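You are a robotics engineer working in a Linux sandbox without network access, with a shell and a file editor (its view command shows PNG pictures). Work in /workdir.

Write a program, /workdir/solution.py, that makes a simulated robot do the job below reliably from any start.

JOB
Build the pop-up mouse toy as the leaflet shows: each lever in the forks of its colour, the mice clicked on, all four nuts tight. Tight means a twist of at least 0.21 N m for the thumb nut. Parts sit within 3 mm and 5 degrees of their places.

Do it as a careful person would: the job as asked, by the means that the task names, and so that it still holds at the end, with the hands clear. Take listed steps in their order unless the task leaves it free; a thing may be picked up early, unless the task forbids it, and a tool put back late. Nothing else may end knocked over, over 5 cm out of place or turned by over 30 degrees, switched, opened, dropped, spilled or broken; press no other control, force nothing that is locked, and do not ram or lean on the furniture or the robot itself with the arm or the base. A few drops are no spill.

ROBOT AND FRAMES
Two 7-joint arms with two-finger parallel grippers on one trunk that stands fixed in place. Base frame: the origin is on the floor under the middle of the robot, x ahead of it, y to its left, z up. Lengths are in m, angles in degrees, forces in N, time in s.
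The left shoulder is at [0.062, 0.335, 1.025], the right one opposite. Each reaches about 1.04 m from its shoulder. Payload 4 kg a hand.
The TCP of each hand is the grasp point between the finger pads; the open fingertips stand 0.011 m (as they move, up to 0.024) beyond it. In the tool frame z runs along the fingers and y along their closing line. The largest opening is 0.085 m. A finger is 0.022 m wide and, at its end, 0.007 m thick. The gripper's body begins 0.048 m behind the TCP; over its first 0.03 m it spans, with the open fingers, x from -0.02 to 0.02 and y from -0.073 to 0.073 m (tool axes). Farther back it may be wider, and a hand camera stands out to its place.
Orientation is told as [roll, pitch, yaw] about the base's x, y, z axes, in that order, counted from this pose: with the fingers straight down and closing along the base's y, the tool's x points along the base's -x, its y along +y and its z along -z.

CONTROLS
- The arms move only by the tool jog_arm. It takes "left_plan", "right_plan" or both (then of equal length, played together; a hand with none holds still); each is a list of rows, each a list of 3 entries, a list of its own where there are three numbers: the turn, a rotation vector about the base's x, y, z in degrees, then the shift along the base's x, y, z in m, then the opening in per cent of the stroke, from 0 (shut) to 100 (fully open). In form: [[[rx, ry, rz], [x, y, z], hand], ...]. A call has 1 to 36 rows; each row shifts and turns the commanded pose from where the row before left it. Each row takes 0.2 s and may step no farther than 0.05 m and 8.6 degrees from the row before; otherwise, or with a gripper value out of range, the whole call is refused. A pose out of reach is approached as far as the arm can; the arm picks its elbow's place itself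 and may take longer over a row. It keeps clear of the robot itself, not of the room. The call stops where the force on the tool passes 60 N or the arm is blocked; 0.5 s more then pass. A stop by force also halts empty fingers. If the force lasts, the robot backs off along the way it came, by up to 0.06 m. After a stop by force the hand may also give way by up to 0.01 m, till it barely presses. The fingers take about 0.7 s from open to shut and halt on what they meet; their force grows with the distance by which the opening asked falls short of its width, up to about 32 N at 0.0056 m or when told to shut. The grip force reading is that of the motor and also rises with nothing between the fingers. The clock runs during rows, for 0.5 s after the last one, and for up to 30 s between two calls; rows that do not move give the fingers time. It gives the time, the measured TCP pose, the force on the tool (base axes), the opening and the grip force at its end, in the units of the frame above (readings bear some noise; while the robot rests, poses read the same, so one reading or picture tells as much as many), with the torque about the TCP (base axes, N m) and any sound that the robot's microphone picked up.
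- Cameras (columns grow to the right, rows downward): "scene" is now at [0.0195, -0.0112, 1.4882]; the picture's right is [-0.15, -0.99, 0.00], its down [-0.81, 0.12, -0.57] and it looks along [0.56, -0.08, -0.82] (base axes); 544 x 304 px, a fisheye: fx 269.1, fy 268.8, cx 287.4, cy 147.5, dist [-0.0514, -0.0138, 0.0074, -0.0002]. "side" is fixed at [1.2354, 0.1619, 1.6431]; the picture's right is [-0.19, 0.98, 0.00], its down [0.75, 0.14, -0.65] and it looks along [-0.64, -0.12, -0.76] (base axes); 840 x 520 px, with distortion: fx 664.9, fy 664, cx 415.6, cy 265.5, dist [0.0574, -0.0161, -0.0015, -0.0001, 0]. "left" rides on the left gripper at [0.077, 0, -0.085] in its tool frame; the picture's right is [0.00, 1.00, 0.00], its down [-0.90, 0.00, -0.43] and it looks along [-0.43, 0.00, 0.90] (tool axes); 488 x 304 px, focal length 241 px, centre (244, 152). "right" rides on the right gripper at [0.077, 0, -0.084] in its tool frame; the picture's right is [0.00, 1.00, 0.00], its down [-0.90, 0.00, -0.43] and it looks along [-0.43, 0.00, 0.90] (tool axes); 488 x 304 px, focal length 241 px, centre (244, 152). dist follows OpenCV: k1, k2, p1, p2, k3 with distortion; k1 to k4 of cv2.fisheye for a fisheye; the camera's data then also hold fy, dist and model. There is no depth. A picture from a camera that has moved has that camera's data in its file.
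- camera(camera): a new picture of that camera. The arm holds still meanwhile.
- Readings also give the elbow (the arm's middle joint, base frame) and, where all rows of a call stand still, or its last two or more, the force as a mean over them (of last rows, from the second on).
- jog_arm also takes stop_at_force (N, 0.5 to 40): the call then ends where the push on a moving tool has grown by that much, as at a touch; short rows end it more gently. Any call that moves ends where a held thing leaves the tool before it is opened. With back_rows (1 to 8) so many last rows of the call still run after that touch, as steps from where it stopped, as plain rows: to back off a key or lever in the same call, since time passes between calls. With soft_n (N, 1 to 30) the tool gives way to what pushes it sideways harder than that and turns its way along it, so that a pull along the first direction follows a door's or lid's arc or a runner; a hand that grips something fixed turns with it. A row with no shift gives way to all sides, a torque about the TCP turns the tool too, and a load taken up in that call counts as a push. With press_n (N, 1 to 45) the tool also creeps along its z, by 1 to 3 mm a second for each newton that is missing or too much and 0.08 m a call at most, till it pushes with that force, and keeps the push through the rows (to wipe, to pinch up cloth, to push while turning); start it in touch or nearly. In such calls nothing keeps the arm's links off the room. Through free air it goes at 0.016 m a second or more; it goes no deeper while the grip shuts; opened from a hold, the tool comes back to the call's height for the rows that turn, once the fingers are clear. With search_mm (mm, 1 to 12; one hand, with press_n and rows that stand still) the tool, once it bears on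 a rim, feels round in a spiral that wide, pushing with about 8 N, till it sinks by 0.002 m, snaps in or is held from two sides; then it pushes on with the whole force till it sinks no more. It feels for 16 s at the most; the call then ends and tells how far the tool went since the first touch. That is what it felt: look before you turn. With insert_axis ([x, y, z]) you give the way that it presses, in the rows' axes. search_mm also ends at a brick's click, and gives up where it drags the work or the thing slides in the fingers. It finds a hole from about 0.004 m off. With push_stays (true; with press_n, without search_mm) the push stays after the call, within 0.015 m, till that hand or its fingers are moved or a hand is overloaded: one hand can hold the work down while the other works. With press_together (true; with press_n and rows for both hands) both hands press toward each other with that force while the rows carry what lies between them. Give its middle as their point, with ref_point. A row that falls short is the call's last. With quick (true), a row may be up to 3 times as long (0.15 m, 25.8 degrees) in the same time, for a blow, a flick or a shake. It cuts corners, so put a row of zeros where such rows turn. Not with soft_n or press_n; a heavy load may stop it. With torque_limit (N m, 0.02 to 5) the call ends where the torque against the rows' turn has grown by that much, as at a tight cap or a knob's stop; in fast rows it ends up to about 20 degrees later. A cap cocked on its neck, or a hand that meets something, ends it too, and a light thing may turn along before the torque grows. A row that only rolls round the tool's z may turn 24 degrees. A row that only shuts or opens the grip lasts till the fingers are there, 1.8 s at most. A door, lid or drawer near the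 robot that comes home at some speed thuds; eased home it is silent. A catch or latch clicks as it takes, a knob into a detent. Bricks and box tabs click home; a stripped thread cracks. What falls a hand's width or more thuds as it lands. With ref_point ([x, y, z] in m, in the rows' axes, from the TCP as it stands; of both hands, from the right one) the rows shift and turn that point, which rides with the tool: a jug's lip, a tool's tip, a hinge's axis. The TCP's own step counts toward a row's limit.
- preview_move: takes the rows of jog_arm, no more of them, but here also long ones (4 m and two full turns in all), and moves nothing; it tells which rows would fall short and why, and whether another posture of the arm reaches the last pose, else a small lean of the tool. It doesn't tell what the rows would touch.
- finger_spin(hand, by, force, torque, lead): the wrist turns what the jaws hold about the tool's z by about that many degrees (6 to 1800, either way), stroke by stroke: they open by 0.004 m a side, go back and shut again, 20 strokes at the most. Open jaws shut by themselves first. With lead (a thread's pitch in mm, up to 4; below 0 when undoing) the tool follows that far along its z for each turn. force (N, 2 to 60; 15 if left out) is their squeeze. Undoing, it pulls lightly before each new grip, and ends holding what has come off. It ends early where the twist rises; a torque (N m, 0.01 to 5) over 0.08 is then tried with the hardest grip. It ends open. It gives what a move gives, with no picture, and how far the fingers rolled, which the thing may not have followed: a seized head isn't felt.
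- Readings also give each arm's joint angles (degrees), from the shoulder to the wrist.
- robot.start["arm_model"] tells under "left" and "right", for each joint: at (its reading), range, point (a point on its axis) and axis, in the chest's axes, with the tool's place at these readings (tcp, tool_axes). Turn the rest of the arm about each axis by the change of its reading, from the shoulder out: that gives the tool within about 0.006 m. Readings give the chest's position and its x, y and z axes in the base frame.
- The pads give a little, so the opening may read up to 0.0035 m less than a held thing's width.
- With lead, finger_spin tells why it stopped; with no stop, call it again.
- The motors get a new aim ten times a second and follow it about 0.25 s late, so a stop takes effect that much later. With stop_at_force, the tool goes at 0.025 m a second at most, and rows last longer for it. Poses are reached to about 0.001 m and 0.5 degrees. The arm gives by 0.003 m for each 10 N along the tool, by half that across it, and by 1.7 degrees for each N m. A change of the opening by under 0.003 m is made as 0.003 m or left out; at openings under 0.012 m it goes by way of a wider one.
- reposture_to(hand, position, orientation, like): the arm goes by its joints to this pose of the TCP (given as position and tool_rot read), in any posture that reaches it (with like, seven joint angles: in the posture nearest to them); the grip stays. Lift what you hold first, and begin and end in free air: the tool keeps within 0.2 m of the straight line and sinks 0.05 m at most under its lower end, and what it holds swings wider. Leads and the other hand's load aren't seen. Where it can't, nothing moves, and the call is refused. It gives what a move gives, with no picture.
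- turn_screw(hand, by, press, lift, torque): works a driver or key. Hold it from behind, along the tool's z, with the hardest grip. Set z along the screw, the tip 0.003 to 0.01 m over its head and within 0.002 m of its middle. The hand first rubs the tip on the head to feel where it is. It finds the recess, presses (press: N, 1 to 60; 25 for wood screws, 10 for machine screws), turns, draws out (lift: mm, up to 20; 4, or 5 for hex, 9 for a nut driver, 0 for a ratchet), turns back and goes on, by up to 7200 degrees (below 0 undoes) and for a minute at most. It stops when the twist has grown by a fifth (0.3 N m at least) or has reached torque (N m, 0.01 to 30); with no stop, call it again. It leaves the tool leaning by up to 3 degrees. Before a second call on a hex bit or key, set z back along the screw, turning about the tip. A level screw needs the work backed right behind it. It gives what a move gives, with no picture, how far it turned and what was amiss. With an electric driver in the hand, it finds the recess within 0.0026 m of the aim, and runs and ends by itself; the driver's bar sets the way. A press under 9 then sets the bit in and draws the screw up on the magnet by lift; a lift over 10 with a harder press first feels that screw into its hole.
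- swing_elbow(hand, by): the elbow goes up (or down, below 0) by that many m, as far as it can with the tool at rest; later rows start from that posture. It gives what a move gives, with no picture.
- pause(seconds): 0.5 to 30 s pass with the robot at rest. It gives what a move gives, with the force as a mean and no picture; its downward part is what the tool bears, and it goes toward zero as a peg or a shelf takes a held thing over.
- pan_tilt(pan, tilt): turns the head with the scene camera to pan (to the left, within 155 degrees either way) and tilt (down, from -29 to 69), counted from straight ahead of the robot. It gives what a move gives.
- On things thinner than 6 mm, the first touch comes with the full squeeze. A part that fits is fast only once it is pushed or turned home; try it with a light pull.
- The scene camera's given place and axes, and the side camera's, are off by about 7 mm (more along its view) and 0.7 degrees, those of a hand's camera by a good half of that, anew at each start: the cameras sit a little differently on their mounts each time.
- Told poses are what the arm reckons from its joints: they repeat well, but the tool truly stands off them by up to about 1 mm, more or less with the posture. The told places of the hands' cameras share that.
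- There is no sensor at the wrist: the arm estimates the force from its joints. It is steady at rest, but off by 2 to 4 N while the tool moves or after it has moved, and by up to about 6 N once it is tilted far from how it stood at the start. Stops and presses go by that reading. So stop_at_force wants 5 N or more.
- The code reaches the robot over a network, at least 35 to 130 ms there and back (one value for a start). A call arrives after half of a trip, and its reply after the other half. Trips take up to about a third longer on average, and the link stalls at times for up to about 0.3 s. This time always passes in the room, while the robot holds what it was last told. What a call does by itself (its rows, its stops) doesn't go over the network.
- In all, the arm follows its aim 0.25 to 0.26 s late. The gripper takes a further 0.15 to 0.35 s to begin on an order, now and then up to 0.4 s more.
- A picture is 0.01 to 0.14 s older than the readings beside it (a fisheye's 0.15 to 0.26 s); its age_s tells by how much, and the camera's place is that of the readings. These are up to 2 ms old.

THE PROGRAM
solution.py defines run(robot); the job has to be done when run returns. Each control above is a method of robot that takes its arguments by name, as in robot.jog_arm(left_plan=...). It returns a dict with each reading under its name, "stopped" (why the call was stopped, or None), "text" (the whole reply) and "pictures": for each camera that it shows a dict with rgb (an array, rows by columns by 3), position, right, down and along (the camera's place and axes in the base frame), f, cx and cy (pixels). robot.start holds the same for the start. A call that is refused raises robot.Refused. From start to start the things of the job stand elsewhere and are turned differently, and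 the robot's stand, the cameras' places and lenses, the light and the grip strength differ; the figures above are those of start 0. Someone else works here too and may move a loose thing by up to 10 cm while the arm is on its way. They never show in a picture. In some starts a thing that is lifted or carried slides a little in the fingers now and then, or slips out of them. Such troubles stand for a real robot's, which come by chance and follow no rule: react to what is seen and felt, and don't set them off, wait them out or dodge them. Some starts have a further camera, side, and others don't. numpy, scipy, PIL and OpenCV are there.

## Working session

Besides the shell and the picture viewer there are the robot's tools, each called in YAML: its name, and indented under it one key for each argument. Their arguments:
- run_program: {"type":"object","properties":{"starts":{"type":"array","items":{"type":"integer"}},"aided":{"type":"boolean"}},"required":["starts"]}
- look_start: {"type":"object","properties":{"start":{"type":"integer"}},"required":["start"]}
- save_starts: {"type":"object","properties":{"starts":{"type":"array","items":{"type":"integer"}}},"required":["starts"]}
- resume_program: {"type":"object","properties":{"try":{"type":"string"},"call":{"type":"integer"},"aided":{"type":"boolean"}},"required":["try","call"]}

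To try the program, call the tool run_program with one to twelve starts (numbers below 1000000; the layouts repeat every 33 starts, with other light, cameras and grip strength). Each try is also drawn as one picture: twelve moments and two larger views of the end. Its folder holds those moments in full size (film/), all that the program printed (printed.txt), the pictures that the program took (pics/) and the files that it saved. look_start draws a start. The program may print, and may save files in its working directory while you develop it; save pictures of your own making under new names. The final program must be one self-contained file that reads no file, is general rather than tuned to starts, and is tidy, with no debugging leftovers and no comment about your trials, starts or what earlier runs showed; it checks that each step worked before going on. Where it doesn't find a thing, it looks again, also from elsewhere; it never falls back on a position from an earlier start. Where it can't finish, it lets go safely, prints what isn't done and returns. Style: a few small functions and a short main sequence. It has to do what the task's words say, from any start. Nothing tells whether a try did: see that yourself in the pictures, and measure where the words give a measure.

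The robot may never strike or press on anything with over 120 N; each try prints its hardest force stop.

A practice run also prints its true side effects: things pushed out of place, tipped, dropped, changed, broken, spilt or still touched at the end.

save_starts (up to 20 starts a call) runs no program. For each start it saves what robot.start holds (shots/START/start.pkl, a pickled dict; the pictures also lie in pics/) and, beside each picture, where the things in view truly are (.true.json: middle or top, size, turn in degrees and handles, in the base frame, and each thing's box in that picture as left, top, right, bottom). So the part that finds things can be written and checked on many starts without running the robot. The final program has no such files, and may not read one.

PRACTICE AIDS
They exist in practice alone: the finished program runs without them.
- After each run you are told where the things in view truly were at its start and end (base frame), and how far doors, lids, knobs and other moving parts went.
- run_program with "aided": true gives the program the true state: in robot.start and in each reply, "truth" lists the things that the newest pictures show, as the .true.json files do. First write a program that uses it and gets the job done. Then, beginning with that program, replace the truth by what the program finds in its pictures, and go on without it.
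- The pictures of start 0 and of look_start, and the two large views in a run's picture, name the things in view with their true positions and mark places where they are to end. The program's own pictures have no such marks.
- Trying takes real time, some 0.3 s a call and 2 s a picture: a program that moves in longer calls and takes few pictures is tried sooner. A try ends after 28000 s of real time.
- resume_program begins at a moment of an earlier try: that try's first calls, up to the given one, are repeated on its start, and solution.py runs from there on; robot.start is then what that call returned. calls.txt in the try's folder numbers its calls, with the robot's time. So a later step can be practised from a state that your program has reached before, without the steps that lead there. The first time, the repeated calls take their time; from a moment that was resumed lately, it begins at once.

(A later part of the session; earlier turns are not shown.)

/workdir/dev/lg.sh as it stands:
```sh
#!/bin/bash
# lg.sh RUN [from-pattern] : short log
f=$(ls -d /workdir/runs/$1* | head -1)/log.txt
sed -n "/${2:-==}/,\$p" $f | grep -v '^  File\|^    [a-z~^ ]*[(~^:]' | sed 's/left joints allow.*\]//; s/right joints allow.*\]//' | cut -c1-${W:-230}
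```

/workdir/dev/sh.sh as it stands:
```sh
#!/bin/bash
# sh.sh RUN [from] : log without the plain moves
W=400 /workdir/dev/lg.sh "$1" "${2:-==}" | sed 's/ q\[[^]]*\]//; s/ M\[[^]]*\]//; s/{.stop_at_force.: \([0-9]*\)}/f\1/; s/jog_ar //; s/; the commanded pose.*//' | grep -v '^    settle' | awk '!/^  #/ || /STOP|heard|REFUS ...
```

run_program:
  starts: [141,142,143,144,154,155]
  aided: true

```text
start 141: the program ran to its end; ended at 2006 s after 719 calls; force stops 0; side effects: none; picture: runs/021_start141/film.png
truly, at the start (base frame, m): toy base middle [0.752, 0.077, 0.795], turned -88.0 degrees; red paddle lever middle [0.744, 0.335, 0.78], turned -98.0 degrees; green paddle lever middle [0.595, 0.539, 0.776], turned 2.0 degrees; blue paddle lever middle [0.735, 0.271, 0.78], turned -98.0 degrees; white paddle lever middle [0.753, 0.398, 0.78], turned -98.0 degrees; wooden spacer middle [0.58, 0.03, 0.778], turned -7.0 degrees; wooden spacer middle [0.691, -0.221, 0.783], turned -88.0 degrees; wooden spacer middle [0.693, -0.285, 0.783], turned -88.0 degrees; wooden spacer middle [0.533, -0.255, 0.778], turned 59.0 degrees; cheese board middle [0.787, -0.25, 0.775], turned -88.0 degrees; mouse head middle [0.58, 0.346, 0.766], turned 52.0 degrees; mouse head middle [0.62, 0.417, 0.768], turned -98.0 degrees; mouse head middle [0.581, 0.433, 0.766], turned 50.0 degrees; mouse head middle [0.575, 0.081, 0.761], turned 140.0 degrees; thumb nut middle [0.664, -0.107, 0.76], turned -108.0 degrees; thumb nut middle [0.567, -0.062, 0.757], turned -110.0 degrees
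truly, at the end (base frame, m): toy base middle [0.631, 0.074, 0.795], turned -88.0 degrees; red paddle lever middle [0.594, 0.142, 0.795], turned -88.0 degrees; green paddle lever middle [0.596, 0.095, 0.795], turned -88.0 degrees; blue paddle lever middle [0.598, 0.05, 0.795], turned -88.0 degrees; white paddle lever middle [0.6, 0.004, 0.795], turned -88.0 degrees; wooden spacer middle [0.677, 0.179, 0.792], turned 0.0 degrees; wooden spacer middle [0.685, -0.029, 0.792], turned -64.0 degrees; wooden spacer middle [0.617, -0.031, 0.792], turned -93.0 degrees; wooden spacer middle [0.609, 0.176, 0.792], turned 116.0 degrees; cheese board middle [0.647, 0.075, 0.824], turned -88.0 degrees; mouse head middle [0.652, 0.097, 0.814], turned -88.0 degrees; mouse head middle [0.654, 0.052, 0.815], turned -88.0 degrees; mouse head middle [0.656, 0.006, 0.814], turned -88.0 degrees; mouse head middle [0.65, 0.143, 0.815], turned -87.0 degrees; thumb nut middle [0.685, -0.028, 0.835], turned -103.0 degrees; thumb nut middle [0.609, 0.177, 0.835], turned -105.0 degrees
Looking over the table again: stopped in row 5 (right hand): the held thing left the tool; the commanded pose is now the measured one.
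Looking over the table again: stopped in row 4 (right hand): the held thing left the tool; the commanded pose is now the measured one.
Looking over the table again: no way to move the nut.
The toy is built.

start 142: the program ran to its end; ended at 1654 s after 532 calls; force stops 0; side effects: none; picture: runs/021_start142/film.png
truly, at the start (base frame, m): toy base middle [0.606, -0.094, 0.795], turned -90.0 degrees; red paddle lever middle [0.604, 0.183, 0.78], turned -90.0 degrees; green paddle lever middle [0.542, 0.362, 0.776], turned 159.0 degrees; blue paddle lever middle [0.59, 0.11, 0.78], turned 83.0 degrees; white paddle lever middle [0.604, 0.247, 0.78], turned -90.0 degrees; wooden spacer middle [0.441, -0.149, 0.778], turned -175.0 degrees; wooden spacer middle [0.54, -0.363, 0.783], turned -90.0 degrees; wooden spacer middle [0.54, -0.427, 0.783], turned -90.0 degrees; wooden spacer middle [0.453, -0.565, 0.778], turned -40.0 degrees; cheese board middle [0.635, -0.395, 0.775], turned -90.0 degrees; mouse head middle [0.633, 0.321, 0.766], turned -36.0 degrees; mouse head middle [0.47, 0.247, 0.768], turned -90.0 degrees; mouse head middle [0.381, 0.131, 0.76], turned -155.0 degrees; mouse head middle [0.432, -0.073, 0.76], turned -140.0 degrees; thumb nut middle [0.551, -0.542, 0.76], turned 173.0 degrees; thumb nut middle [0.411, -0.223, 0.757], turned 15.0 degrees
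truly, at the end (base frame, m): toy base middle [0.604, -0.091, 0.795], turned -91.0 degrees; red paddle lever middle [0.572, -0.02, 0.795], turned -91.0 degrees; green paddle lever middle [0.57, -0.067, 0.795], turned -93.0 degrees; blue paddle lever middle [0.57, -0.112, 0.795], turned -92.0 degrees; white paddle lever middle [0.569, -0.159, 0.795], turned -91.0 degrees; wooden spacer middle [0.657, 0.012, 0.792], turned 171.0 degrees; wooden spacer middle [0.651, -0.196, 0.792], turned -119.0 degrees; wooden spacer middle [0.588, 0.013, 0.792], turned -39.0 degrees; wooden spacer middle [0.584, -0.195, 0.792], turned -65.0 degrees; cheese board middle [0.62, -0.091, 0.824], turned -91.0 degrees; mouse head middle [0.625, -0.16, 0.815], turned -91.0 degrees; mouse head middle [0.626, -0.114, 0.815], turned -92.0 degrees; mouse head middle [0.626, -0.069, 0.814], turned -91.0 degrees; mouse head middle [0.628, -0.022, 0.815], turned -91.0 degrees; thumb nut middle [0.583, -0.194, 0.835], turned -57.0 degrees; thumb nut middle [0.657, 0.012, 0.835], turned -45.0 degrees
Looking over the table again: the nut is not where it was.
The toy is built.

start 143: the program ran to its end; ended at 1484 s after 743 calls; force stops 0; side effects: none; picture: runs/021_start143/film.png
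truly, at the start (base frame, m): toy base middle [0.64, -0.049, 0.795], turned -109.0 degrees; red paddle lever middle [0.654, 0.233, 0.78], turned -90.0 degrees; green paddle lever middle [0.708, 0.43, 0.774], turned 140.0 degrees; blue paddle lever middle [0.56, 0.151, 0.774], turned 80.0 degrees; white paddle lever middle [0.654, 0.297, 0.78], turned -90.0 degrees; wooden spacer middle [0.432, -0.377, 0.778], turned 60.0 degrees; wooden spacer middle [0.59, -0.313, 0.783], turned -90.0 degrees; wooden spacer middle [0.59, -0.377, 0.783], turned -90.0 degrees; wooden spacer middle [0.526, -0.324, 0.783], turned -21.0 degrees; cheese board middle [0.685, -0.345, 0.775], turned -90.0 degrees; mouse head middle [0.431, 0.194, 0.76], turned -155.0 degrees; mouse head middle [0.52, 0.297, 0.768], turned -90.0 degrees; mouse head middle [0.459, 0.087, 0.761], turned 40.0 degrees; mouse head middle [0.465, 0.01, 0.761], turned 50.0 degrees; thumb nut middle [0.547, -0.229, 0.762], turned 163.0 degrees; thumb nut middle [0.544, -0.492, 0.76], turned 59.0 degrees
truly, at the end (base frame, m): toy base middle [0.607, -0.049, 0.795], turned -110.0 degrees; red paddle lever middle [0.598, 0.028, 0.795], turned -109.0 degrees; green paddle lever middle [0.582, -0.016, 0.795], turned -110.0 degrees; blue paddle lever middle [0.567, -0.06, 0.795], turned -109.0 degrees; white paddle lever middle [0.552, -0.101, 0.795], turned -109.0 degrees; wooden spacer middle [0.556, -0.141, 0.792], turned 15.0 degrees; wooden spacer middle [0.689, 0.033, 0.792], turned -72.0 degrees; wooden spacer middle [0.625, 0.055, 0.792], turned -87.0 degrees; wooden spacer middle [0.62, -0.164, 0.792], turned 34.0 degrees; cheese board middle [0.631, -0.147, 0.796], turned -123.0 degrees; mouse head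 middle [0.62, -0.078, 0.815], turned -109.0 degrees; mouse head middle [0.605, -0.119, 0.815], turned -109.0 degrees; mouse head middle [0.635, -0.035, 0.815], turned -109.0 degrees; mouse head middle [0.651, 0.009, 0.814], turned -109.0 degrees; thumb nut middle [0.547, -0.229, 0.762], turned 163.0 degrees; thumb nut middle [0.544, -0.492, 0.76], turned 59.0 degrees
Looking over the table again: the mouse is not where it was.
Looking over the table again: stopped in row 10 (right hand): the held thing left the tool; the commanded pose is now the measured one.
Looking over the table again: the board is not where it was.
Looking over the table again: no board is to be seen.
Looking over the table again: no board is to be seen.
Looking over the table again: no board is to be seen.
Looking over the table again: no board is to be seen.
Looking over the table again: the board is not where it was.
Looking over the table again: no board is to be seen.
Not fitted: cheese board, rear left nut, rear right nut, front left nut, front right nut

start 144: the program ran to its end; ended at 1785 s after 576 calls; force stops 0; side effects: none; picture: runs/021_start144/film.png
truly, at the start (base frame, m): toy base middle [0.703, -0.033, 0.795], turned -92.0 degrees; red paddle lever middle [0.704, 0.233, 0.78], turned -90.0 degrees; green paddle lever middle [0.494, 0.343, 0.766], turned -4.0 degrees; blue paddle lever middle [0.704, 0.169, 0.78], turned -90.0 degrees; white paddle lever middle [0.704, 0.297, 0.78], turned -90.0 degrees; wooden spacer middle [0.51, -0.081, 0.778], turned -47.0 degrees; wooden spacer middle [0.642, -0.32, 0.783], turned -90.0 degrees; wooden spacer middle [0.642, -0.384, 0.783], turned -90.0 degrees; wooden spacer middle [0.587, -0.5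, 0.778], turned -69.0 degrees; cheese board middle [0.737, -0.353, 0.775], turned -90.0 degrees; mouse head middle [0.603, 0.459, 0.761], turned 138.0 degrees; mouse head middle [0.57, 0.297, 0.768], turned -90.0 degrees; mouse head middle [0.56, -0.033, 0.76], turned 179.0 degrees; mouse head middle [0.503, 0.076, 0.76], turned -130.0 degrees; thumb nut middle [0.552, -0.374, 0.762], turned -21.0 degrees; thumb nut middle [0.633, -0.473, 0.763], turned 20.0 degrees
truly, at the end (base frame, m): toy base middle [0.65, -0.034, 0.795], turned -93.0 degrees; red paddle lever middle [0.619, 0.037, 0.795], turned -93.0 degrees; green paddle lever middle [0.617, -0.009, 0.795], turned -92.0 degrees; blue paddle lever middle [0.615, -0.055, 0.795], turned -93.0 degrees; white paddle lever middle [0.613, -0.102, 0.795], turned -93.0 degrees; wooden spacer middle [0.704, 0.068, 0.792], turned -55.0 degrees; wooden spacer middle [0.695, -0.14, 0.792], turned -26.0 degrees; wooden spacer middle [0.636, 0.071, 0.792], turned -102.0 degrees; wooden spacer middle [0.627, -0.137, 0.792], turned -64.0 degrees; cheese board middle [0.667, -0.035, 0.824], turned -93.0 degrees; mouse head middle [0.669, -0.105, 0.815], turned -93.0 degrees; mouse head middle [0.673, -0.011, 0.815], turned -94.0 degrees; mouse head middle [0.671, -0.058, 0.815], turned -92.0 degrees; mouse head middle [0.675, 0.034, 0.814], turned -92.0 degrees; thumb nut middle [0.695, -0.14, 0.835], turned 12.0 degrees; thumb nut middle [0.627, -0.137, 0.835], turned 72.0 degrees
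Looking over the table again: the mouse is not where it was.
The toy is built.

start 154: the program ran to its end; ended at 1732 s after 599 calls; force stops 0; side effects: none; picture: runs/021_start154/film.png
truly, at the start (base frame, m): toy base middle [0.7, 0.11, 0.795], turned -90.0 degrees; red paddle lever middle [0.704, 0.383, 0.78], turned -90.0 degrees; green paddle lever middle [0.696, 0.539, 0.779], turned 94.0 degrees; blue paddle lever middle [0.615, 0.29, 0.779], turned -62.0 degrees; white paddle lever middle [0.704, 0.447, 0.78], turned -90.0 degrees; wooden spacer middle [0.58, 0.076, 0.778], turned -16.0 degrees; wooden spacer middle [0.64, -0.163, 0.783], turned -90.0 degrees; wooden spacer middle [0.64, -0.227, 0.783], turned -90.0 degrees; wooden spacer middle [0.521, -0.368, 0.778], turned -50.0 degrees; cheese board middle [0.735, -0.195, 0.775], turned -90.0 degrees; mouse head middle [0.522, 0.608, 0.76], turned 103.0 degrees; mouse head middle [0.57, 0.447, 0.768], turned -90.0 degrees; mouse head middle [0.499, 0.213, 0.76], turned 121.0 degrees; mouse head middle [0.586, 0.525, 0.765], turned 1.0 degrees; thumb nut middle [0.482, -0.015, 0.757], turned -10.0 degrees; thumb nut middle [0.815, -0.24, 0.76], turned 154.0 degrees
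truly, at the end (base frame, m): toy base middle [0.626, 0.107, 0.795], turned -89.0 degrees; red paddle lever middle [0.591, 0.175, 0.795], turned -91.0 degrees; green paddle lever middle [0.592, 0.131, 0.795], turned -89.0 degrees; blue paddle lever middle [0.592, 0.084, 0.795], turned -89.0 degrees; white paddle lever middle [0.592, 0.039, 0.795], turned -89.0 degrees; wooden spacer middle [0.675, 0.212, 0.792], turned -142.0 degrees; wooden spacer middle [0.677, 0.004, 0.792], turned -28.0 degrees; wooden spacer middle [0.607, 0.212, 0.792], turned -80.0 degrees; wooden spacer middle [0.609, 0.003, 0.792], turned -54.0 degrees; cheese board middle [0.641, 0.108, 0.824], turned -89.0 degrees; mouse head middle [0.648, 0.04, 0.815], turned -89.0 degrees; mouse head middle [0.647, 0.174, 0.815], turned -91.0 degrees; mouse head middle [0.648, 0.131, 0.815], turned -90.0 degrees; mouse head middle [0.648, 0.085, 0.814], turned -89.0 degrees; thumb nut middle [0.677, 0.004, 0.835], turned 97.0 degrees; thumb nut middle [0.609, 0.003, 0.835], turned -67.0 degrees
Looking over the table again: stopped in row 8 (right hand): the held thing left the tool; the commanded pose is now the measured one.
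The toy is built.

start 155: the program ran to its end; ended at 1615 s after 518 calls; force stops 0; side effects: none; picture: runs/021_start155/film.png
truly, at the start (base frame, m): toy base middle [0.704, -0.019, 0.795], turned -87.0 degrees; red paddle lever middle [0.704, 0.233, 0.78], turned -90.0 degrees; green paddle lever middle [0.652, 0.432, 0.774], turned -148.0 degrees; blue paddle lever middle [0.704, 0.169, 0.78], turned -90.0 degrees; white paddle lever middle [0.704, 0.297, 0.78], turned -90.0 degrees; wooden spacer middle [0.82, -0.179, 0.778], turned 37.0 degrees; wooden spacer middle [0.64, -0.313, 0.783], turned -90.0 degrees; wooden spacer middle [0.64, -0.377, 0.783], turned -90.0 degrees; wooden spacer middle [0.503, -0.297, 0.778], turned -177.0 degrees; cheese board middle [0.735, -0.345, 0.775], turned -90.0 degrees; mouse head middle [0.49, 0.381, 0.76], turned 55.0 degrees; mouse head middle [0.57, 0.297, 0.768], turned -90.0 degrees; mouse head middle [0.562, -0.062, 0.76], turned 26.0 degrees; mouse head middle [0.501, 0.098, 0.761], turned -68.0 degrees; thumb nut middle [0.59, -0.146, 0.757], turned 22.0 degrees; thumb nut middle [0.928, -0.269, 0.757], turned 75.0 degrees
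truly, at the end (base frame, m): toy base middle [0.663, -0.019, 0.795], turned -89.0 degrees; red paddle lever middle [0.628, 0.048, 0.795], turned -88.0 degrees; green paddle lever middle [0.629, 0.003, 0.795], turned -89.0 degrees; blue paddle lever middle [0.63, -0.043, 0.795], turned -89.0 degrees; white paddle lever middle [0.63, -0.088, 0.795], turned -89.0 degrees; wooden spacer middle [0.711, 0.086, 0.792], turned 70.0 degrees; wooden spacer middle [0.716, -0.122, 0.792], turned -108.0 degrees; wooden spacer middle [0.648, -0.123, 0.792], turned -83.0 degrees; wooden spacer middle [0.643, 0.085, 0.792], turned -172.0 degrees; cheese board middle [0.679, -0.02, 0.824], turned -89.0 degrees; mouse head middle [0.686, -0.087, 0.814], turned -89.0 degrees; mouse head middle [0.686, -0.042, 0.814], turned -89.0 degrees; mouse head middle [0.685, 0.004, 0.815], turned -89.0 degrees; mouse head middle [0.684, 0.05, 0.815], turned -89.0 degrees; thumb nut middle [0.648, -0.124, 0.835], turned -19.0 degrees; thumb nut middle [0.643, 0.084, 0.835], turned 76.0 degrees
The toy is built.
```

```bash
cd /workdir/dev && tail -qn1 ../runs/021_*/log.txt; W=200 ./sh.sh 021_start143 "cheese board" | cut -c1-220 | head -70; grep "^survey" ../runs/021_start143/log.txt | tr ';' '\n' | grep "board\|^survey"| cut -c1-100
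```

```text
END t2006 calls 719 pics 145 cpu 221
END t1654 calls 532 pics 104 cpu 142
END t1484 calls 743 pics 217 cpu 399
END t1785 calls 576 pics 112 cpu 148
END t1732 calls 599 pics 108 cpu 134
END t1615 calls 518 pics 87 cpu 119
== cheese board (state at call 414, t781)
- approach
plan 0.0s board right w33 pick [652.9 -322.5 794.8 -179.8 -0.2 89.9] lean 0 put [601.1 -22.7 843.6 -179.8 0.1 70.5] lean 0 final True
see_part board [684.9 -346.0 770.8 -0.2 0.2 -0.2] d[0.7 -0.6 0.5][-0.5 -0.0 -0.1] err[-0.1 -1.0 -0.2] yaw-0.2 tilt 0.3/0
see_around 0.1s spacer tray d[-0.2 -0.7 -0.7][-0.3 -0.2 0.1]
plan 0.0s board right w33 pick [653.6 -322.8 795.0 -179.8 0.2 89.8] lean 0 put [601.1 -22.7 843.6 -179.8 0.1 70.5] lean 0 final True
- grip
- line_up
  #421 t794 r 11  p[600.8 -22.0 884.3] r[-0.2 -0.5 -109.5] F[-0.4 1.4 -2.6] g0.0 STOP row 10 (right hand): the held thing left the tool 
!! line_up: Mishap stopped in row 10 (right hand): the held thing left the tool
!! build: Mishap stopped in row 10 (right hand): the held thing left the tool
- clear_hands
== survey
survey 30s leaflet 0.71 [844.1 8.3 759.6 0.0 0.1 -5.9]; lever tray 0.85 [610.8 265.0 749.2 0.1 -0.2 -0.0]; spacer tray 0.73 [609.2 -345.1 747.9 0.0 0.2 -0.2]; base 0.00 [607.3 -49.0 750.0 -0.0 0.1 -19
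== make_room (state at call 465, t853)
== cheese board (state at call 465, t853)
- approach
plan 3.3s board right w0 pick [494.9 -186.9 779.3 180.0 -30.0 105.0] lean 30 put [533.5 -176.5 779.3 180.0 -30.0 105.0] lean 30 final False
!! see_part: Mishap the board is not where it was
!! approach: Mishap the board is not where it was
!! build: Mishap the board is not where it was
- clear_hands
== survey
survey 44s leaflet 0.73 [843.5 10.3 759.9 -0.1 -0.2 -5.9]; lever tray 0.86 [610.8 265.2 749.6 0.0 -0.3 -0.0]; spacer tray 0.73 [609.2 -345.1 747.9 -0.0 0.3 -0.2]; base 0.00 [607.1 -48.6 750.1 0.2 0.2 
== make_room (state at call 513, t959)
== cheese board (state at call 513, t959)
!! build: Mishap no board is to be seen
- clear_hands
== survey
survey 43s leaflet 0.66 [844.8 6.7 757.5 0.2 -0.1 -5.9]; lever tray 0.85 [610.7 265.0 749.3 0.0 -0.2 -0.0]; spacer tray 0.74 [609.0 -345.2 748.3 0.2 0.1 -0.2]; base 0.00 [606.9 -48.7 749.3 0.1 0.1 -19
== make_room (state at call 557, t1054)
== cheese board (state at call 557, t1054)
!! build: Mishap no board is to be seen
- clear_hands
== survey
survey 43s leaflet 0.72 [842.1 -1.9 760.2 0.3 0.1 -5.8]; lever tray 0.84 [610.9 265.1 749.1 0.1 -0.3 -0.0]; spacer tray 0.75 [609.2 -345.2 748.2 0.2 0.1 -0.2]; base 0.00 [606.9 -48.8 750.3 0.1 0.1 -19
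== make_room (state at call 601, t1146)
== cheese board (state at call 601, t1146)
!! build: Mishap no board is to be seen
- clear_hands
== survey
survey 33s leaflet 0.68 [843.0 0.5 760.6 0.2 -0.1 -5.8]; lever tray 0.85 [610.7 265.0 749.2 0.1 -0.0 -0.1]; spacer tray 0.74 [609.0 -345.1 748.0 0.0 0.3 -0.2]; base 0.00 [607.3 -49.1 749.9 -0.2 0.1 -1
== make_room (state at call 645, t1243)
== cheese board (state at call 645, t1243)
!! build: Mishap no board is to be seen
- clear_hands
== survey
survey 48s leaflet 0.73 [841.7 -1.1 760.9 0.2 -0.6 -5.8]; lever tray 0.86 [610.8 265.1 749.4 0.0 -0.3 -0.0]; spacer tray 0.72 [609.1 -345.1 748.2 0.0 0.2 -0.2]; base 0.00 [607.0 -48.8 750.3 0.1 0.2 -1
== make_room (state at call 689, t1339)
== cheese board (state at call 689, t1339)
- approach
plan 0.0s board right w33 pick [617.9 -108.3 813.3 -163.4 6.8 57.5] lean 18 put [600.4 -22.3 844.6 -179.8 -0.1 70.3] lean 0 final True
!! see_part: Mishap the board is not where it was
!! approach: Mishap the board is not where it was
!! build: Mishap the board is not where it was
- clear_hands
== survey
survey 46s leaflet 0.67 [843.6 -2.0 759.5 0.4 -1.2 -5.8]; lever tray 0.85 [610.7 265.1 749.3 0.0 -0.1 0.0]; spacer tray 0.74 [609.2 -345.3 748.3 0.1 0.2 -0.2]; base 0.00 [606.8 -48.7 749.5 0.1 0.1 -19
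== make_room (state at call 737, t1442)
== cheese board (state at call 737, t1442)
!! build: Mishap no board is to be seen
- clear_hands
END t1484 calls 743 pics 217 cpu 399
survey 44s leaflet 0.66 [845.8 11.2 755.8 -0.1 0.2 -6.0]
 board 0.93 [684.3 -345.3 770.4 -0.0 0.3 -0.1]
survey 15s leaflet 0.69 [843.5 10.5 759.8 -0.1 0.1 -6.0]
 board 0.92 [684.2 -345.4 770.3 0.2 0.2 -0.1]
survey 30s leaflet 0.71 [844.1 8.3 759.6 0.0 0.1 -5.9]
 board 0.50 [619.6 -140.8 763.5 1.5 -6.0 146.2]
survey 44s leaflet 0.73 [843.5 10.3 759.9 -0.1 -0.2 -5.9]
survey 43s leaflet 0.66 [844.8 6.7 757.5 0.2 -0.1 -5.9]
survey 43s leaflet 0.72 [842.1 -1.9 760.2 0.3 0.1 -5.8]
survey 33s leaflet 0.68 [843.0 0.5 760.6 0.2 -0.1 -5.8]
survey 48s leaflet 0.73 [841.7 -1.1 760.9 0.2 -0.6 -5.8]
 board 0.49 [623.2 -143.3 784.1 7.1 -16.5 145.5]
survey 46s leaflet 0.67 [843.6 -2.0 759.5 0.4 -1.2 -5.8]
```

View /workdir/runs/021_start143/film.png

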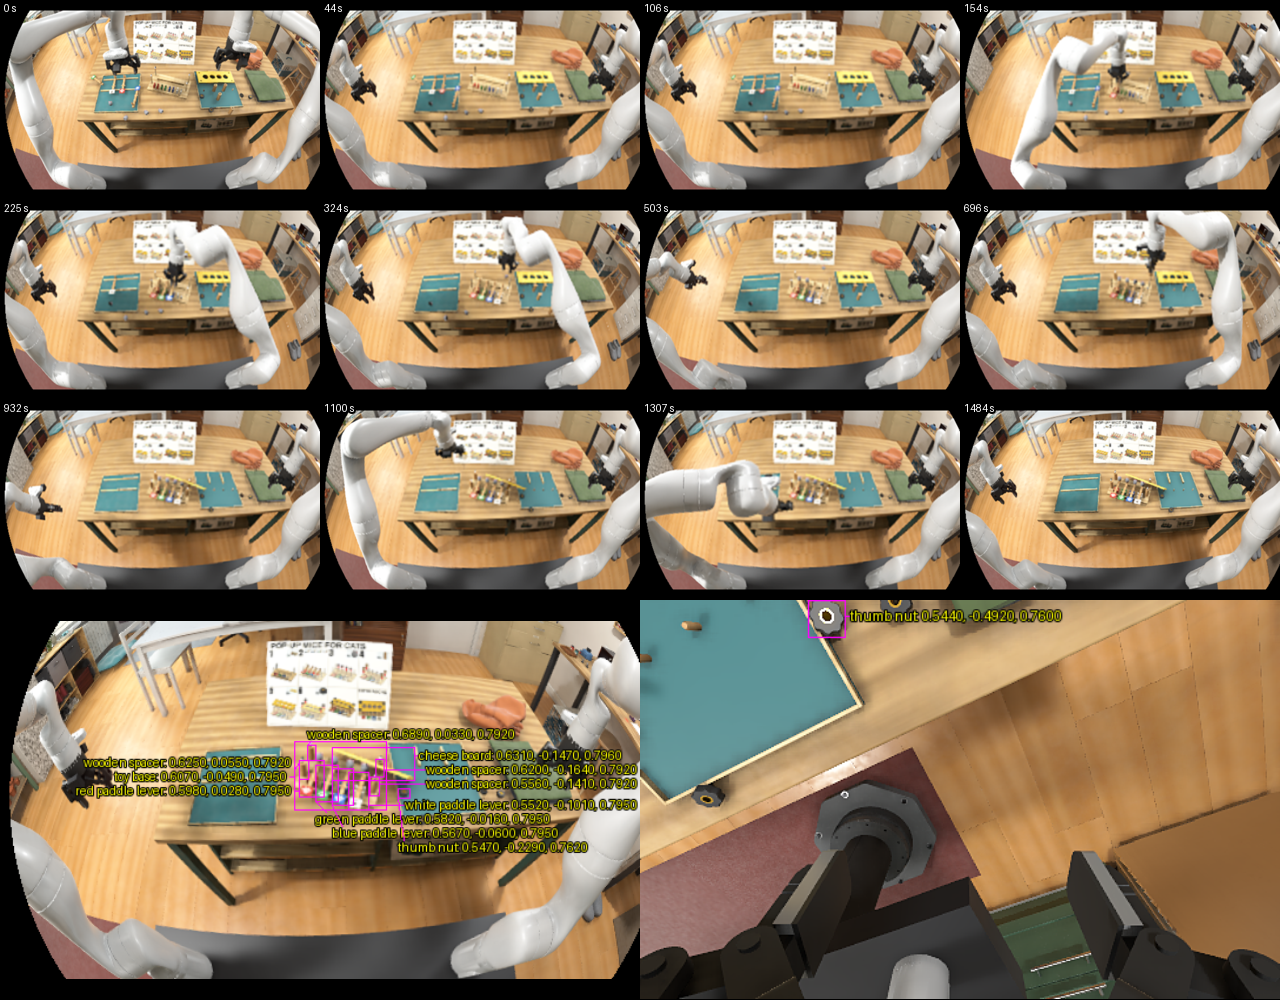

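```bash
cd /workdir && wc -l src/* && cat src/a_geom.py src/b_parts.py
```

```text
  172 src/a_geom.py
  217 src/b_parts.py
  178 src/c_vision.py
  193 src/d_find.py
  189 src/e_arm.py
  243 src/f_bench.py
  437 src/g_job.py
 1629 total
from collections import Counter, namedtuple
from contextlib import suppress
from functools import lru_cache
from itertools import cycle, islice, product

import cv2
import numpy as np
from scipy.spatial import ConvexHull, cKDTree
from scipy.spatial.transform import Rotation

# ---------------------------------------------------------------- geometry
MM = 0.001
UP = np.array([0.0, 0.0, 1.0])
norm = np.linalg.norm


def pose(at=(0, 0, 0), **turns):
    """A 4x4 pose; the turns x=, y=, z= (degrees) follow each other about its own axes."""
    T = np.eye(4)
    T[:3, 3] = at
    if turns:
        T[:3, :3] = Rotation.from_euler("".join(turns).upper(), [list(turns.values())], degrees=True).as_matrix()[0]
    return T


def mm(*values):
    return np.array(values, float) * MM


def inv(T):
    return np.linalg.inv(T)


def moved(T, points):
    return np.asarray(points) @ T[:3, :3].T + T[:3, 3]


def shifted(T, by):
    return pose(by) @ T


def turned(T, rotation_vector, about):
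    D = pose(about)
    D[:3, :3] = Rotation.from_rotvec(rotation_vector, degrees=True).as_matrix()
    return D @ shifted(T, -np.asarray(about))


def turn_between(A, B):
    return Rotation.from_matrix(B[:3, :3] @ A[:3, :3].T).as_rotvec(degrees=True)


def unit(v):
    return v / (norm(v, axis=-1, keepdims=True) + 1e-12)


def dot(a, b):
    return (a * b).sum(-1)


def heading(v):
    return np.degrees(np.arctan2(v[..., 1], v[..., 0]))


def wrap(degrees):
    return (degrees + 180) % 360 - 180


def angle(a, b):
    return np.degrees(np.arccos(np.clip(dot(unit(a), unit(b)), -1, 1)))


def box(xs, ys, zs):
    return np.array(list(product(xs, ys, zs)), float) * MM


def lathe(profile, at=(0, 0, 0), sides=24, **turns):
    """The points of a turned solid; the profile holds (radius, height) in mm."""
    a = np.arange(sides) * 2 * np.pi / sides
    rings = [np.c_[r * np.cos(a), r * np.sin(a), np.full(sides, z)] for r, z in profile]
    return moved(pose(mm(*at), **turns), np.vstack(rings) * MM)


def spot(radius, at, proud=0.06, **turns):
    """A painted disc or the mouth of a hole, lying in a face."""
    return lathe([(radius, -0.3), (radius, proud)], at, 16, **turns)


def ball(radius, at):
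    return lathe([(radius * np.cos(a), radius * np.sin(a)) for a in (-1.2, -0.6, 0, 0.6, 1.2)], at, 10)


class Solid:
    """A union of convex hulls."""

    def __init__(self, *pieces):
        self.hulls = [ConvexHull(points) for points in pieces]
        planes = [np.unique(h.equations.round(7), axis=0) for h in self.hulls]
        self.planes = np.vstack(planes)
        self.first = np.cumsum([0] + [len(p) for p in planes[:-1]])
        self.corners = np.vstack(pieces)
        self.middle = (self.corners.min(0) + self.corners.max(0)) / 2
        self.radius = norm(self.corners - self.middle, axis=1).max()

    def distance(self, points):
        """Roughly how far the points lie outside."""
        d = points @ self.planes[:, :3].T + self.planes[:, 3]
        return np.maximum.reduceat(d, self.first, axis=1).min(1)

    def hides(self, eye, points, margin=0.3 * MM):
        """Whether the solid lies between the eye and each point."""
        length = norm(points - eye, axis=1, keepdims=True)
        rays = (points - eye) / length
        hidden = norm(np.cross(rays, self.middle - eye), axis=1) < self.radius
        rate = (rays[hidden] @ self.planes[:, :3].T + 1e-9).astype(np.float32)
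        t = -(self.planes[:, :3] @ eye + self.planes[:, 3]).astype(np.float32) / rate
        enter = np.maximum.reduceat(np.where(rate < 0, t, 0), self.first, axis=1)
        leave = np.minimum.reduceat(np.where(rate > 0, t, 9), self.first, axis=1)
        hidden[hidden] = (np.minimum(leave, length[hidden] - margin) - enter > 0.1 * MM).any(1)
        return hidden


class Shape(Solid):
    """Coloured convex pieces, with points along their edges and on their faces."""

    def __init__(self, *pieces, pitch=1.5 * MM):
        super().__init__(*(points for _, points in pieces))
        rows = [row for hull in self.hulls for row in self.edge_points(hull, pitch)]
        point, along, n1, n2 = map(np.array, zip(*rows))
        bend = (n1 * n2).sum(1, keepdims=True)
        bare = np.ones(len(point), bool)
        for a, b in ((n1, n2), (n2, n1)):
            bare &= self.distance(point + 3e-5 * (a - unit(b - bend * a))) > 0
        self.point, self.along, self.n1, self.n2 = (a[bare] for a in (point, along, n1, n2))
        self.sharp = bend[bare, 0] < 0.75
        rows = [(c, *row) for (c, _), hull in zip(pieces, self.hulls) for row in self.face_points(hull, 2 * pitch)]
        colour, skin, normal = map(np.array, zip(*rows))
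        bare = self.distance(skin + 3e-5 * normal) > 0
        self.colour, self.skin, self.normal = colour[bare], skin[bare], normal[bare]
        self.cloud = np.vstack([self.skin, self.point[self.sharp]])
        self.painted = [points for colour, points in pieces if colour not in ("wood", "teal", "yellow")]

    @staticmethod
    def edge_points(hull, pitch):
        for i, k in product(range(len(hull.simplices)), range(3)):
            j = hull.neighbors[i, k]
            n1, n2 = hull.equations[i, :3], hull.equations[j, :3]
            if j > i and n1 @ n2 < 0.9999:
                a, b = hull.points[np.delete(hull.simplices[i], k)]
                count = int(np.ceil(norm(b - a) / pitch - 0.3))
                for t in (np.arange(count) + 0.5) / max(count, 1):
                    yield a + t * (b - a), unit(b - a), n1, n2

    @staticmethod
    def face_points(hull, pitch):
        a, b, c = hull.points[hull.simplices].transpose(1, 0, 2)
        area = np.cumsum(norm(np.cross(b - a, c - a), axis=1))
        count = max(int(hull.area / pitch ** 2), 24)
        k = np.searchsorted(area, (np.arange(count) + 0.5) / count * area[-1])
        weights = np.random.default_rng(0).dirichlet((1, 1, 1), count)
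        return zip(np.einsum("nk,nkd->nd", weights, hull.points[hull.simplices[k]]), hull.equations[k, :3])

    def edges(self, eye):
        """The indices of the edge points seen from the eye."""
        sight = unit(eye - self.point)
        f1, f2 = (sight * self.n1).sum(1), (sight * self.n2).sum(1)
        seen = np.flatnonzero(((f1 > 0) != (f2 > 0)) | (self.sharp & (f1 > 0)))
        return seen[~self.hides(eye, self.point[seen])]

    def faces(self, eye):
        """The indices of the face points seen from the eye."""
        seen = np.flatnonzero((unit(eye - self.skin) * self.normal).sum(1) > 0.3)
        return seen[~self.hides(eye, self.skin[seen])]


# ---------------------------------------------------------------- the things, in mm
TABLE = 0.750
ROWS = {"red": 69, "green": 23, "blue": -23, "white": -69}
STUDS = list(product((50, -18), (104, -104)))


def base_pieces():
    pieces = [("wood", box((-68.7, 68.7), (-119.7, 119.7), (0, 14))), ("wood", box((16, 28), (-84, 84), (14, 29))),
              ("wood", box((-68, -62), (-84, 84), (14, 22.5)))]
    pieces += [("", lathe([(4, 14), (4, 89), (3, 90)], (u, v, 0), 16)) for u, v in STUDS]
    horn = [(11, 31), (11, 43.2), (6.9, 43.2), (3.4, 38), (3.4, 31)]
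    for (colour, row), side in product(ROWS.items(), (-1, 1)):
        faces = (row + 7.2 * side, row + 14 * side)
        pieces.append((colour, box((-54, -32), faces, (14, 31))))
        pieces += [(colour, np.array([mm(-43 + end * u, v, z) for v in faces for u, z in horn])) for end in (-1, 1)]
    return pieces


BAR = ("wood", box((-62, 80), (-6, 6), (-5, 5)))


def lever_shape(colour):
    paw = "dark" if colour == "white" else "white"
    toes = [(paw, spot(2.75, (u, side * v, 9))) for side in (-1, 1) for u, v in ((-46.1, 9.15), (-40.5, 3.45))]
    return Shape(BAR, (colour, box((-62, -32), (-17, 17), (5, 9))),
                 ("wood", lathe([(3, -13), (3, 13)], sides=12, x=90)), ("wood", lathe([(6, 5), (6, 17)], (65, 0, 0))),
                 ("wood", lathe([(3.5, 17), (3.5, 25), (2.3, 27)], (65, 0, 0), 16)),
                 (paw, spot(5.8, (-51.7, 0, 9))), *toes, pitch=2 * MM)


MOUSE_BODY = ("grey", lathe([(11, 0), (11, 10), (10.4, 14), (8.5, 18), (5.6, 22), (2.3, 25)]))


def mouse_shape():
    pieces = [MOUSE_BODY, ("pink", ball(2.1, (0, 0, 25.4))), ("", spot(5.3, (0, 0, 0), x=180))]
    for side in (-1, 1):
        pieces += [("pink", lathe([(4.4, -0.85), (4.4, 0.85)], (3.7, side * 7.1, 18.2), 12, z=-14 * side, y=90)),
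                   ("", ball(1.3, (-6.6, side * 3.6, 18.5)))]
    return Shape(*pieces, pitch=1.2 * MM)


def spacer_shape():
    return Shape(("wood", lathe([(10, -28), (10, 28)])), ("dark", spot(5, (0, 0, 28))),
                 ("dark", spot(5, (0, 0, -28), x=180)))


def board_pieces(*at):
    pieces = [("yellow", box((-48, 48), (-120, 120), (0, 8)))] + [("", spot(4.65, (u - 16, v, 8))) for u, v in STUDS]
    pieces += [("", lathe([(17.85, 7.7), (17.85, 8.06)], (0, v, 0), 40)) for v in ROWS.values()]
    return [(colour, points + mm(*at)) for colour, points in pieces]


def nut_shape():
    lobes = [("dark", lathe([(3.5, -7.5), (3.5, 7.5)], moved(pose(z=a), [11, 0, 0]), 12)) for a in range(0, 360, 45)]
    ends = [piece for z, x in ((7.5, 0), (-7.5, 180)) for piece in
            (("brass", spot(6.2, (0, 0, z), x=x)), ("dark", spot(4, (0, 0, z), 0.12, x=x)))]
    return Shape(("dark", lathe([(12.5, -7.5), (12.5, 7.5)], sides=16)), *lobes, *ends, pitch=1.2 * MM)


def tray_shape(*fittings):
    rims = [box((s * 141, s * 145), (-135, 135), (0, 13)) for s in (-1, 1)]
    rims += [box((-145, 145), (s * 131, s * 135), (0, 13)) for s in (-1, 1)]
    return Shape(("teal", box((-142, 142), (-132, 132), (0, 5))), *[("wood", p) for p in (*rims, *fittings)], pitch=4 * MM)


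def fingertip(gap):
    """How far the fingertips stand beyond the TCP at this opening (mm)."""
    return np.interp(gap, (0, 25, 40, 60, 85), (24, 24, 22.5, 19, 11))


@lru_cache(None)
def finger_solid(gap):
    g, tip = gap / 2, fingertip(gap)
    pad = np.vstack([box((-7.5, 7.5), (g, g + 7), [tip]), box((-11, 11), (g, g + 7.5), (tip - 38, tip - 4))])
    back = np.vstack([box((-8, 8), (g + 1, g + 13), (tip - 38, tip - 16)), box((-8, 8), [g + 7.5], [tip - 9])])
    links = np.vstack([box((-20, 20), (g - 4, g + 20), [tip - 39]), box((-20, 20), (min(g, 20), max(g + 32, 62)), (tip - 52, -75))])
    return Solid(*[piece * [1, side, 1] for piece in (pad, back, links) for side in (-1, 1)])


@lru_cache(None)
def hand_solid(gap):
    return Solid(*[hull.points for hull in finger_solid(gap).hulls], box((-31, 31), (-43, 43), (-100, -48)),
                 lathe([(40, -100), (48, -330)], sides=12), box((30, 99), (-15, 15), (-117, -78)),
                 box((-58, -30), (-18, 18), (-126, -79)), box((20, 75), (-48, 48), (-200, -140)))


def hand(at, yaw, lean=0):
    """The tool pointing down; at yaw 180 its camera is on the far side, and a lean lifts the camera."""
    return pose(at, z=yaw, y=180 + lean)


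Hold = namedtuple("Hold", "pose width rough")


def grips(width, places, yaws, leans=(0,), depth=4, rise=0.1, rough=0, **side):
    """Holds whose fingertips go so deep past a place in the part (mm). A rough one serves only to move the part on the table."""
    return [Hold(pose(mm(*place), **side) @ hand(mm(0, 0, rise * abs(lean)), yaw, lean) @ pose(mm(0, 0, depth - fingertip(width))), width, rough)
            for place, yaw, lean in product(places, yaws, leans)]


def crosswise(width, places):
    """Holds from above on a round part that lies on its side."""
    return [hold for roll in range(-21, 22, 7)
            for hold in grips(width, places, (0, 180), LEANS, 7 - abs(roll) / 5, rise=0.07, rough=1 + abs(roll) / 5, z=roll, y=-90)]


def circle(step, end=360, start=0, **turns):
    return [pose(z=a, **turns) for a in np.arange(start, end, step)]


class Kind:
    """A sort of thing: its look and the room it takes, how it rests as a rule and after a fall, look-alike poses, and its holds."""

    def __init__(self, name, shape, rests, tumbles=(), twins=(), lift=0.0, tilt=0.2, sketch=None, body=None, room=None, holds=()):
        self.name, self.shape, self.tilt = name, shape, tilt
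        self.sketch, self.body, self.room = sketch or shape, body or shape, room or shape  # to search by, to rest on, to keep off
        self.twins, self.holds, self.tools = twins, holds, np.array([hold.pose for hold in holds])
        self.rests = [self.resting(T, (0, 0, TABLE + lift * MM)) for T in rests]
        self.spills = [self.resting(T, (0, 0, TABLE + z * MM)) for T in (*rests, *tumbles) for z in (3, 14, 30, 50, 78) if lift]

    def resting(self, T, place):
        """The pose with the attitude of T in which the thing rests on this place."""
        return shifted(T, place - np.r_[moved(T, self.shape.middle)[:2], moved(T, self.body.corners)[:, 2].min()])


LEANS, STEEP, AROUND = range(-40, 41, 10), range(-50, 51, 10), range(0, 360, 15)
BASE = Kind("base", Shape(*base_pieces(), pitch=2.5 * MM), circle(4),
            holds=grips(28, [(-43, 23, 35), (-43, -23, 35)], (0, 180), range(-20, 21, 10), rise=0))
TOY = Kind("base with the board", Shape(*base_pieces(), *board_pieces(16, 0, 70), pitch=2.5 * MM), circle(4))
LEVER_HOLDS = (grips(12, [(u, 0, 1) for u in (30, 40, 50, 58, 65)], (0, 180), LEANS, rise=0.11)
               + grips(12, [(65, 0, 11)], AROUND, LEANS, rough=1)
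               + [hold for width, roll in ((10, 90), (12, 180), (10, -90))
                  for hold in grips(width, [(u, 0, 0) for u in (-18, 17, 27, 37, 46)], (0, 180), range(-30, 31, 15), rough=1, x=roll)])
LEVERS = [Kind(f"{colour} lever", lever_shape(colour), circle(6), circle(6, y=12) + circle(6, y=-12),
               twins=[pose(x=a) for a in range(0, 360, 20)], lift=10, tilt=6, holds=LEVER_HOLDS,
               sketch=Shape(BAR, (colour, box((-62, -32), (-15, 15), (5, 6))))) for colour in ROWS]
STANDING, ON_FLANK, ON_NOSE = [pose()], circle(20, y=97), circle(20, y=127)
MOUSE = Kind("mouse", mouse_shape(), STANDING + ON_FLANK, ON_NOSE, circle(24), lift=2.5, tilt=5,
             sketch=Shape(MOUSE_BODY), body=Shape(MOUSE_BODY),
             holds=grips(22, [(0, 0, 6.5)], np.arange(0, 360, 22.5), STEEP, rise=0.09) + crosswise(22, [(0, 0, 10)]))
SPACER = Kind("spacer", spacer_shape(), [pose()] + circle(10, 180, y=90), lift=2.5, tilt=1,
              holds=grips(20, [(0, 0, 10)], range(0, 360, 30), STEEP, rise=0) + crosswise(20, [(0, 0, z) for z in (-15, 0, 15)]))
BOARD = Kind("board", Shape(*board_pieces(0, 0, 0), pitch=2.5 * MM), circle(4, 180), lift=21, tilt=0.5,
             holds=grips(33, [(u, v, 5) for u in (-31.5, 31.5) for v in (-23, 23)], (90, 270)))
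NUT = Kind("nut", nut_shape(), [pose()], circle(20, 180, y=90), twins=circle(11.25, 45), lift=2.5, tilt=6,
           holds=grips(29, [(0, 0, 0)], AROUND, LEANS, rise=0.05) + grips(29, [(0, 0, 0)], AROUND, STEEP, rough=1)
           + grips(29, [(0, 0, 0)], AROUND, LEANS, depth=1, rough=2.5) + grips(29, [(0, 0, 0)], AROUND, depth=-2.8, rough=4))
RACK = Kind("lever tray", tray_shape(*[box((u - 4, u + 4), (-120, 120), (5, 14)) for u in (10, 100)]), circle(3, 31, -30))
PEGS = [lathe([(3, 5), (3, 21)], (-20, v, 0), 8) for v in (-96, -32, 32, 96)]
TRAY = Kind("spacer tray", tray_shape(*PEGS), circle(3, 31, -30),
            room=tray_shape(*PEGS, *[box((35, 115), (v - 4, v + 4), (5, 21)) for v in (-45, 45)]))
LEAFLET = Kind("leaflet", Shape(("white", moved(pose(y=30), box((0, 1), (-214, 214), (1, 9)))), pitch=6 * MM), circle(2, 31, -30),
               room=Shape(("", np.vstack([box((0, 320), (-226, 226), [0]), box([160], (-226, 226), [277])])), pitch=6 * MM))
PARTS = (BOARD, *LEVERS, NUT, SPACER, MOUSE)
STUD_TIP = Shape(("", lathe([(4, 78), (4, 89), (3, 90)])), pitch=0.6 * MM)


class Thing:
    def __init__(self, kind, T, score=0.0):
        self.kind, self.shape, self.pose, self.score = kind, kind.room, T, score
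        self.fast = False  # clicked on or screwed tight

    @property
    def middle(self):
        return moved(self.pose, self.shape.middle)

    @property
    def tilt(self):
        return angle(self.pose[:3, 2], UP)

    @property
    def cloud(self):
        return moved(self.pose, self.shape.cloud)

    def distance(self, points):
        return self.shape.distance(moved(inv(self.pose), np.atleast_2d(points)))


class FingerOutline:
    """Edges of the open fingers that the hand's own camera sees, in the tool frame."""
    LINES = [[9.91, -49.02, 7.09, 9.96, -43.93, 6.92], [7.36, -42.54, 10.19, -5.19, -42.54, 10.22],
             [-11.36, -42.55, 6.45, -11.46, -42.54, -25.34], [11.06, -43.16, 4.17, 11.19, -43.06, -25.89],
             [11.06, -48.11, 5.33, 11.06, -48.35, -24.02], [10.97, -48.32, -27.69, 10.86, -44.66, -27.51],
             [11.61, -49.8, 0.05, 11.86, -55.3, -4.99], [7.56, -54.24, -12.83, 7.03, -54.72, -24.96],
             [25.71, -34.86, -33.13, 25.13, -34.06, -29.96], [13.15, -43.37, -30.69, 13.13, -43.45, -34.27],
             [19.74, -38.04, -30.86, 18.11, -41.43, -31.22], [11.52, -68.22, -34.57, 10.48, -70.75, -33.17]]

    def __init__(self):
        ends = np.reshape(self.LINES, (-1, 2, 3)) * MM
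        a, b = np.vstack([ends, ends * [1, -1, 1]]).transpose(1, 0, 2)
        self.point = np.linspace(a, b, 7).reshape(-1, 3)
        self.along = np.tile(unit(b - a), (7, 1))

    def edges(self, eye):
        return np.arange(len(self.point))


class Seat:
    """Where a part belongs on the base. It meets the seat at the height entry and is in below bite (mm); lean limits the hand."""

    def __init__(self, name, kind, place, entry, bite, lean, turns=360, on=None):
        self.name, self.kind, self.pose, self.entry, self.bite = name, kind, pose(mm(*place)), entry * MM, bite * MM
        self.lean, self.turns, self.on = lean, circle(turns), on
        self.hover = self.entry + (0.025 if kind is NUT else 0.012)  # from where the camera sees part and seat at once


CORNERS = dict(zip(("rear left", "rear right", "front left", "front right"), STUDS))
FORKS = [Seat(kind.name, kind, (-43, v, 34), 14, 8, 31) for kind, v in zip(LEVERS, ROWS.values())]
STEPS = [FORKS,
         [Seat(f"mouse on the {fork.name}", MOUSE, (22, v, 51), 10, 9, 21, on=fork) for fork, v in zip(FORKS, ROWS.values())],
         [Seat(f"{corner} spacer", SPACER, (u, v, 42), 76, 72, 21, 15) for corner, (u, v) in CORNERS.items()],
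         [Seat("cheese board", BOARD, (16, 0, 70), 20, 14, 3, 180)],
         [Seat(f"{corner} nut", NUT, (u, v, 85.5), 13, 9, 3, 15) for corner, (u, v) in CORNERS.items()]]
LID = STEPS[3][0]
SEATS = [seat for step in STEPS for seat in step]
```

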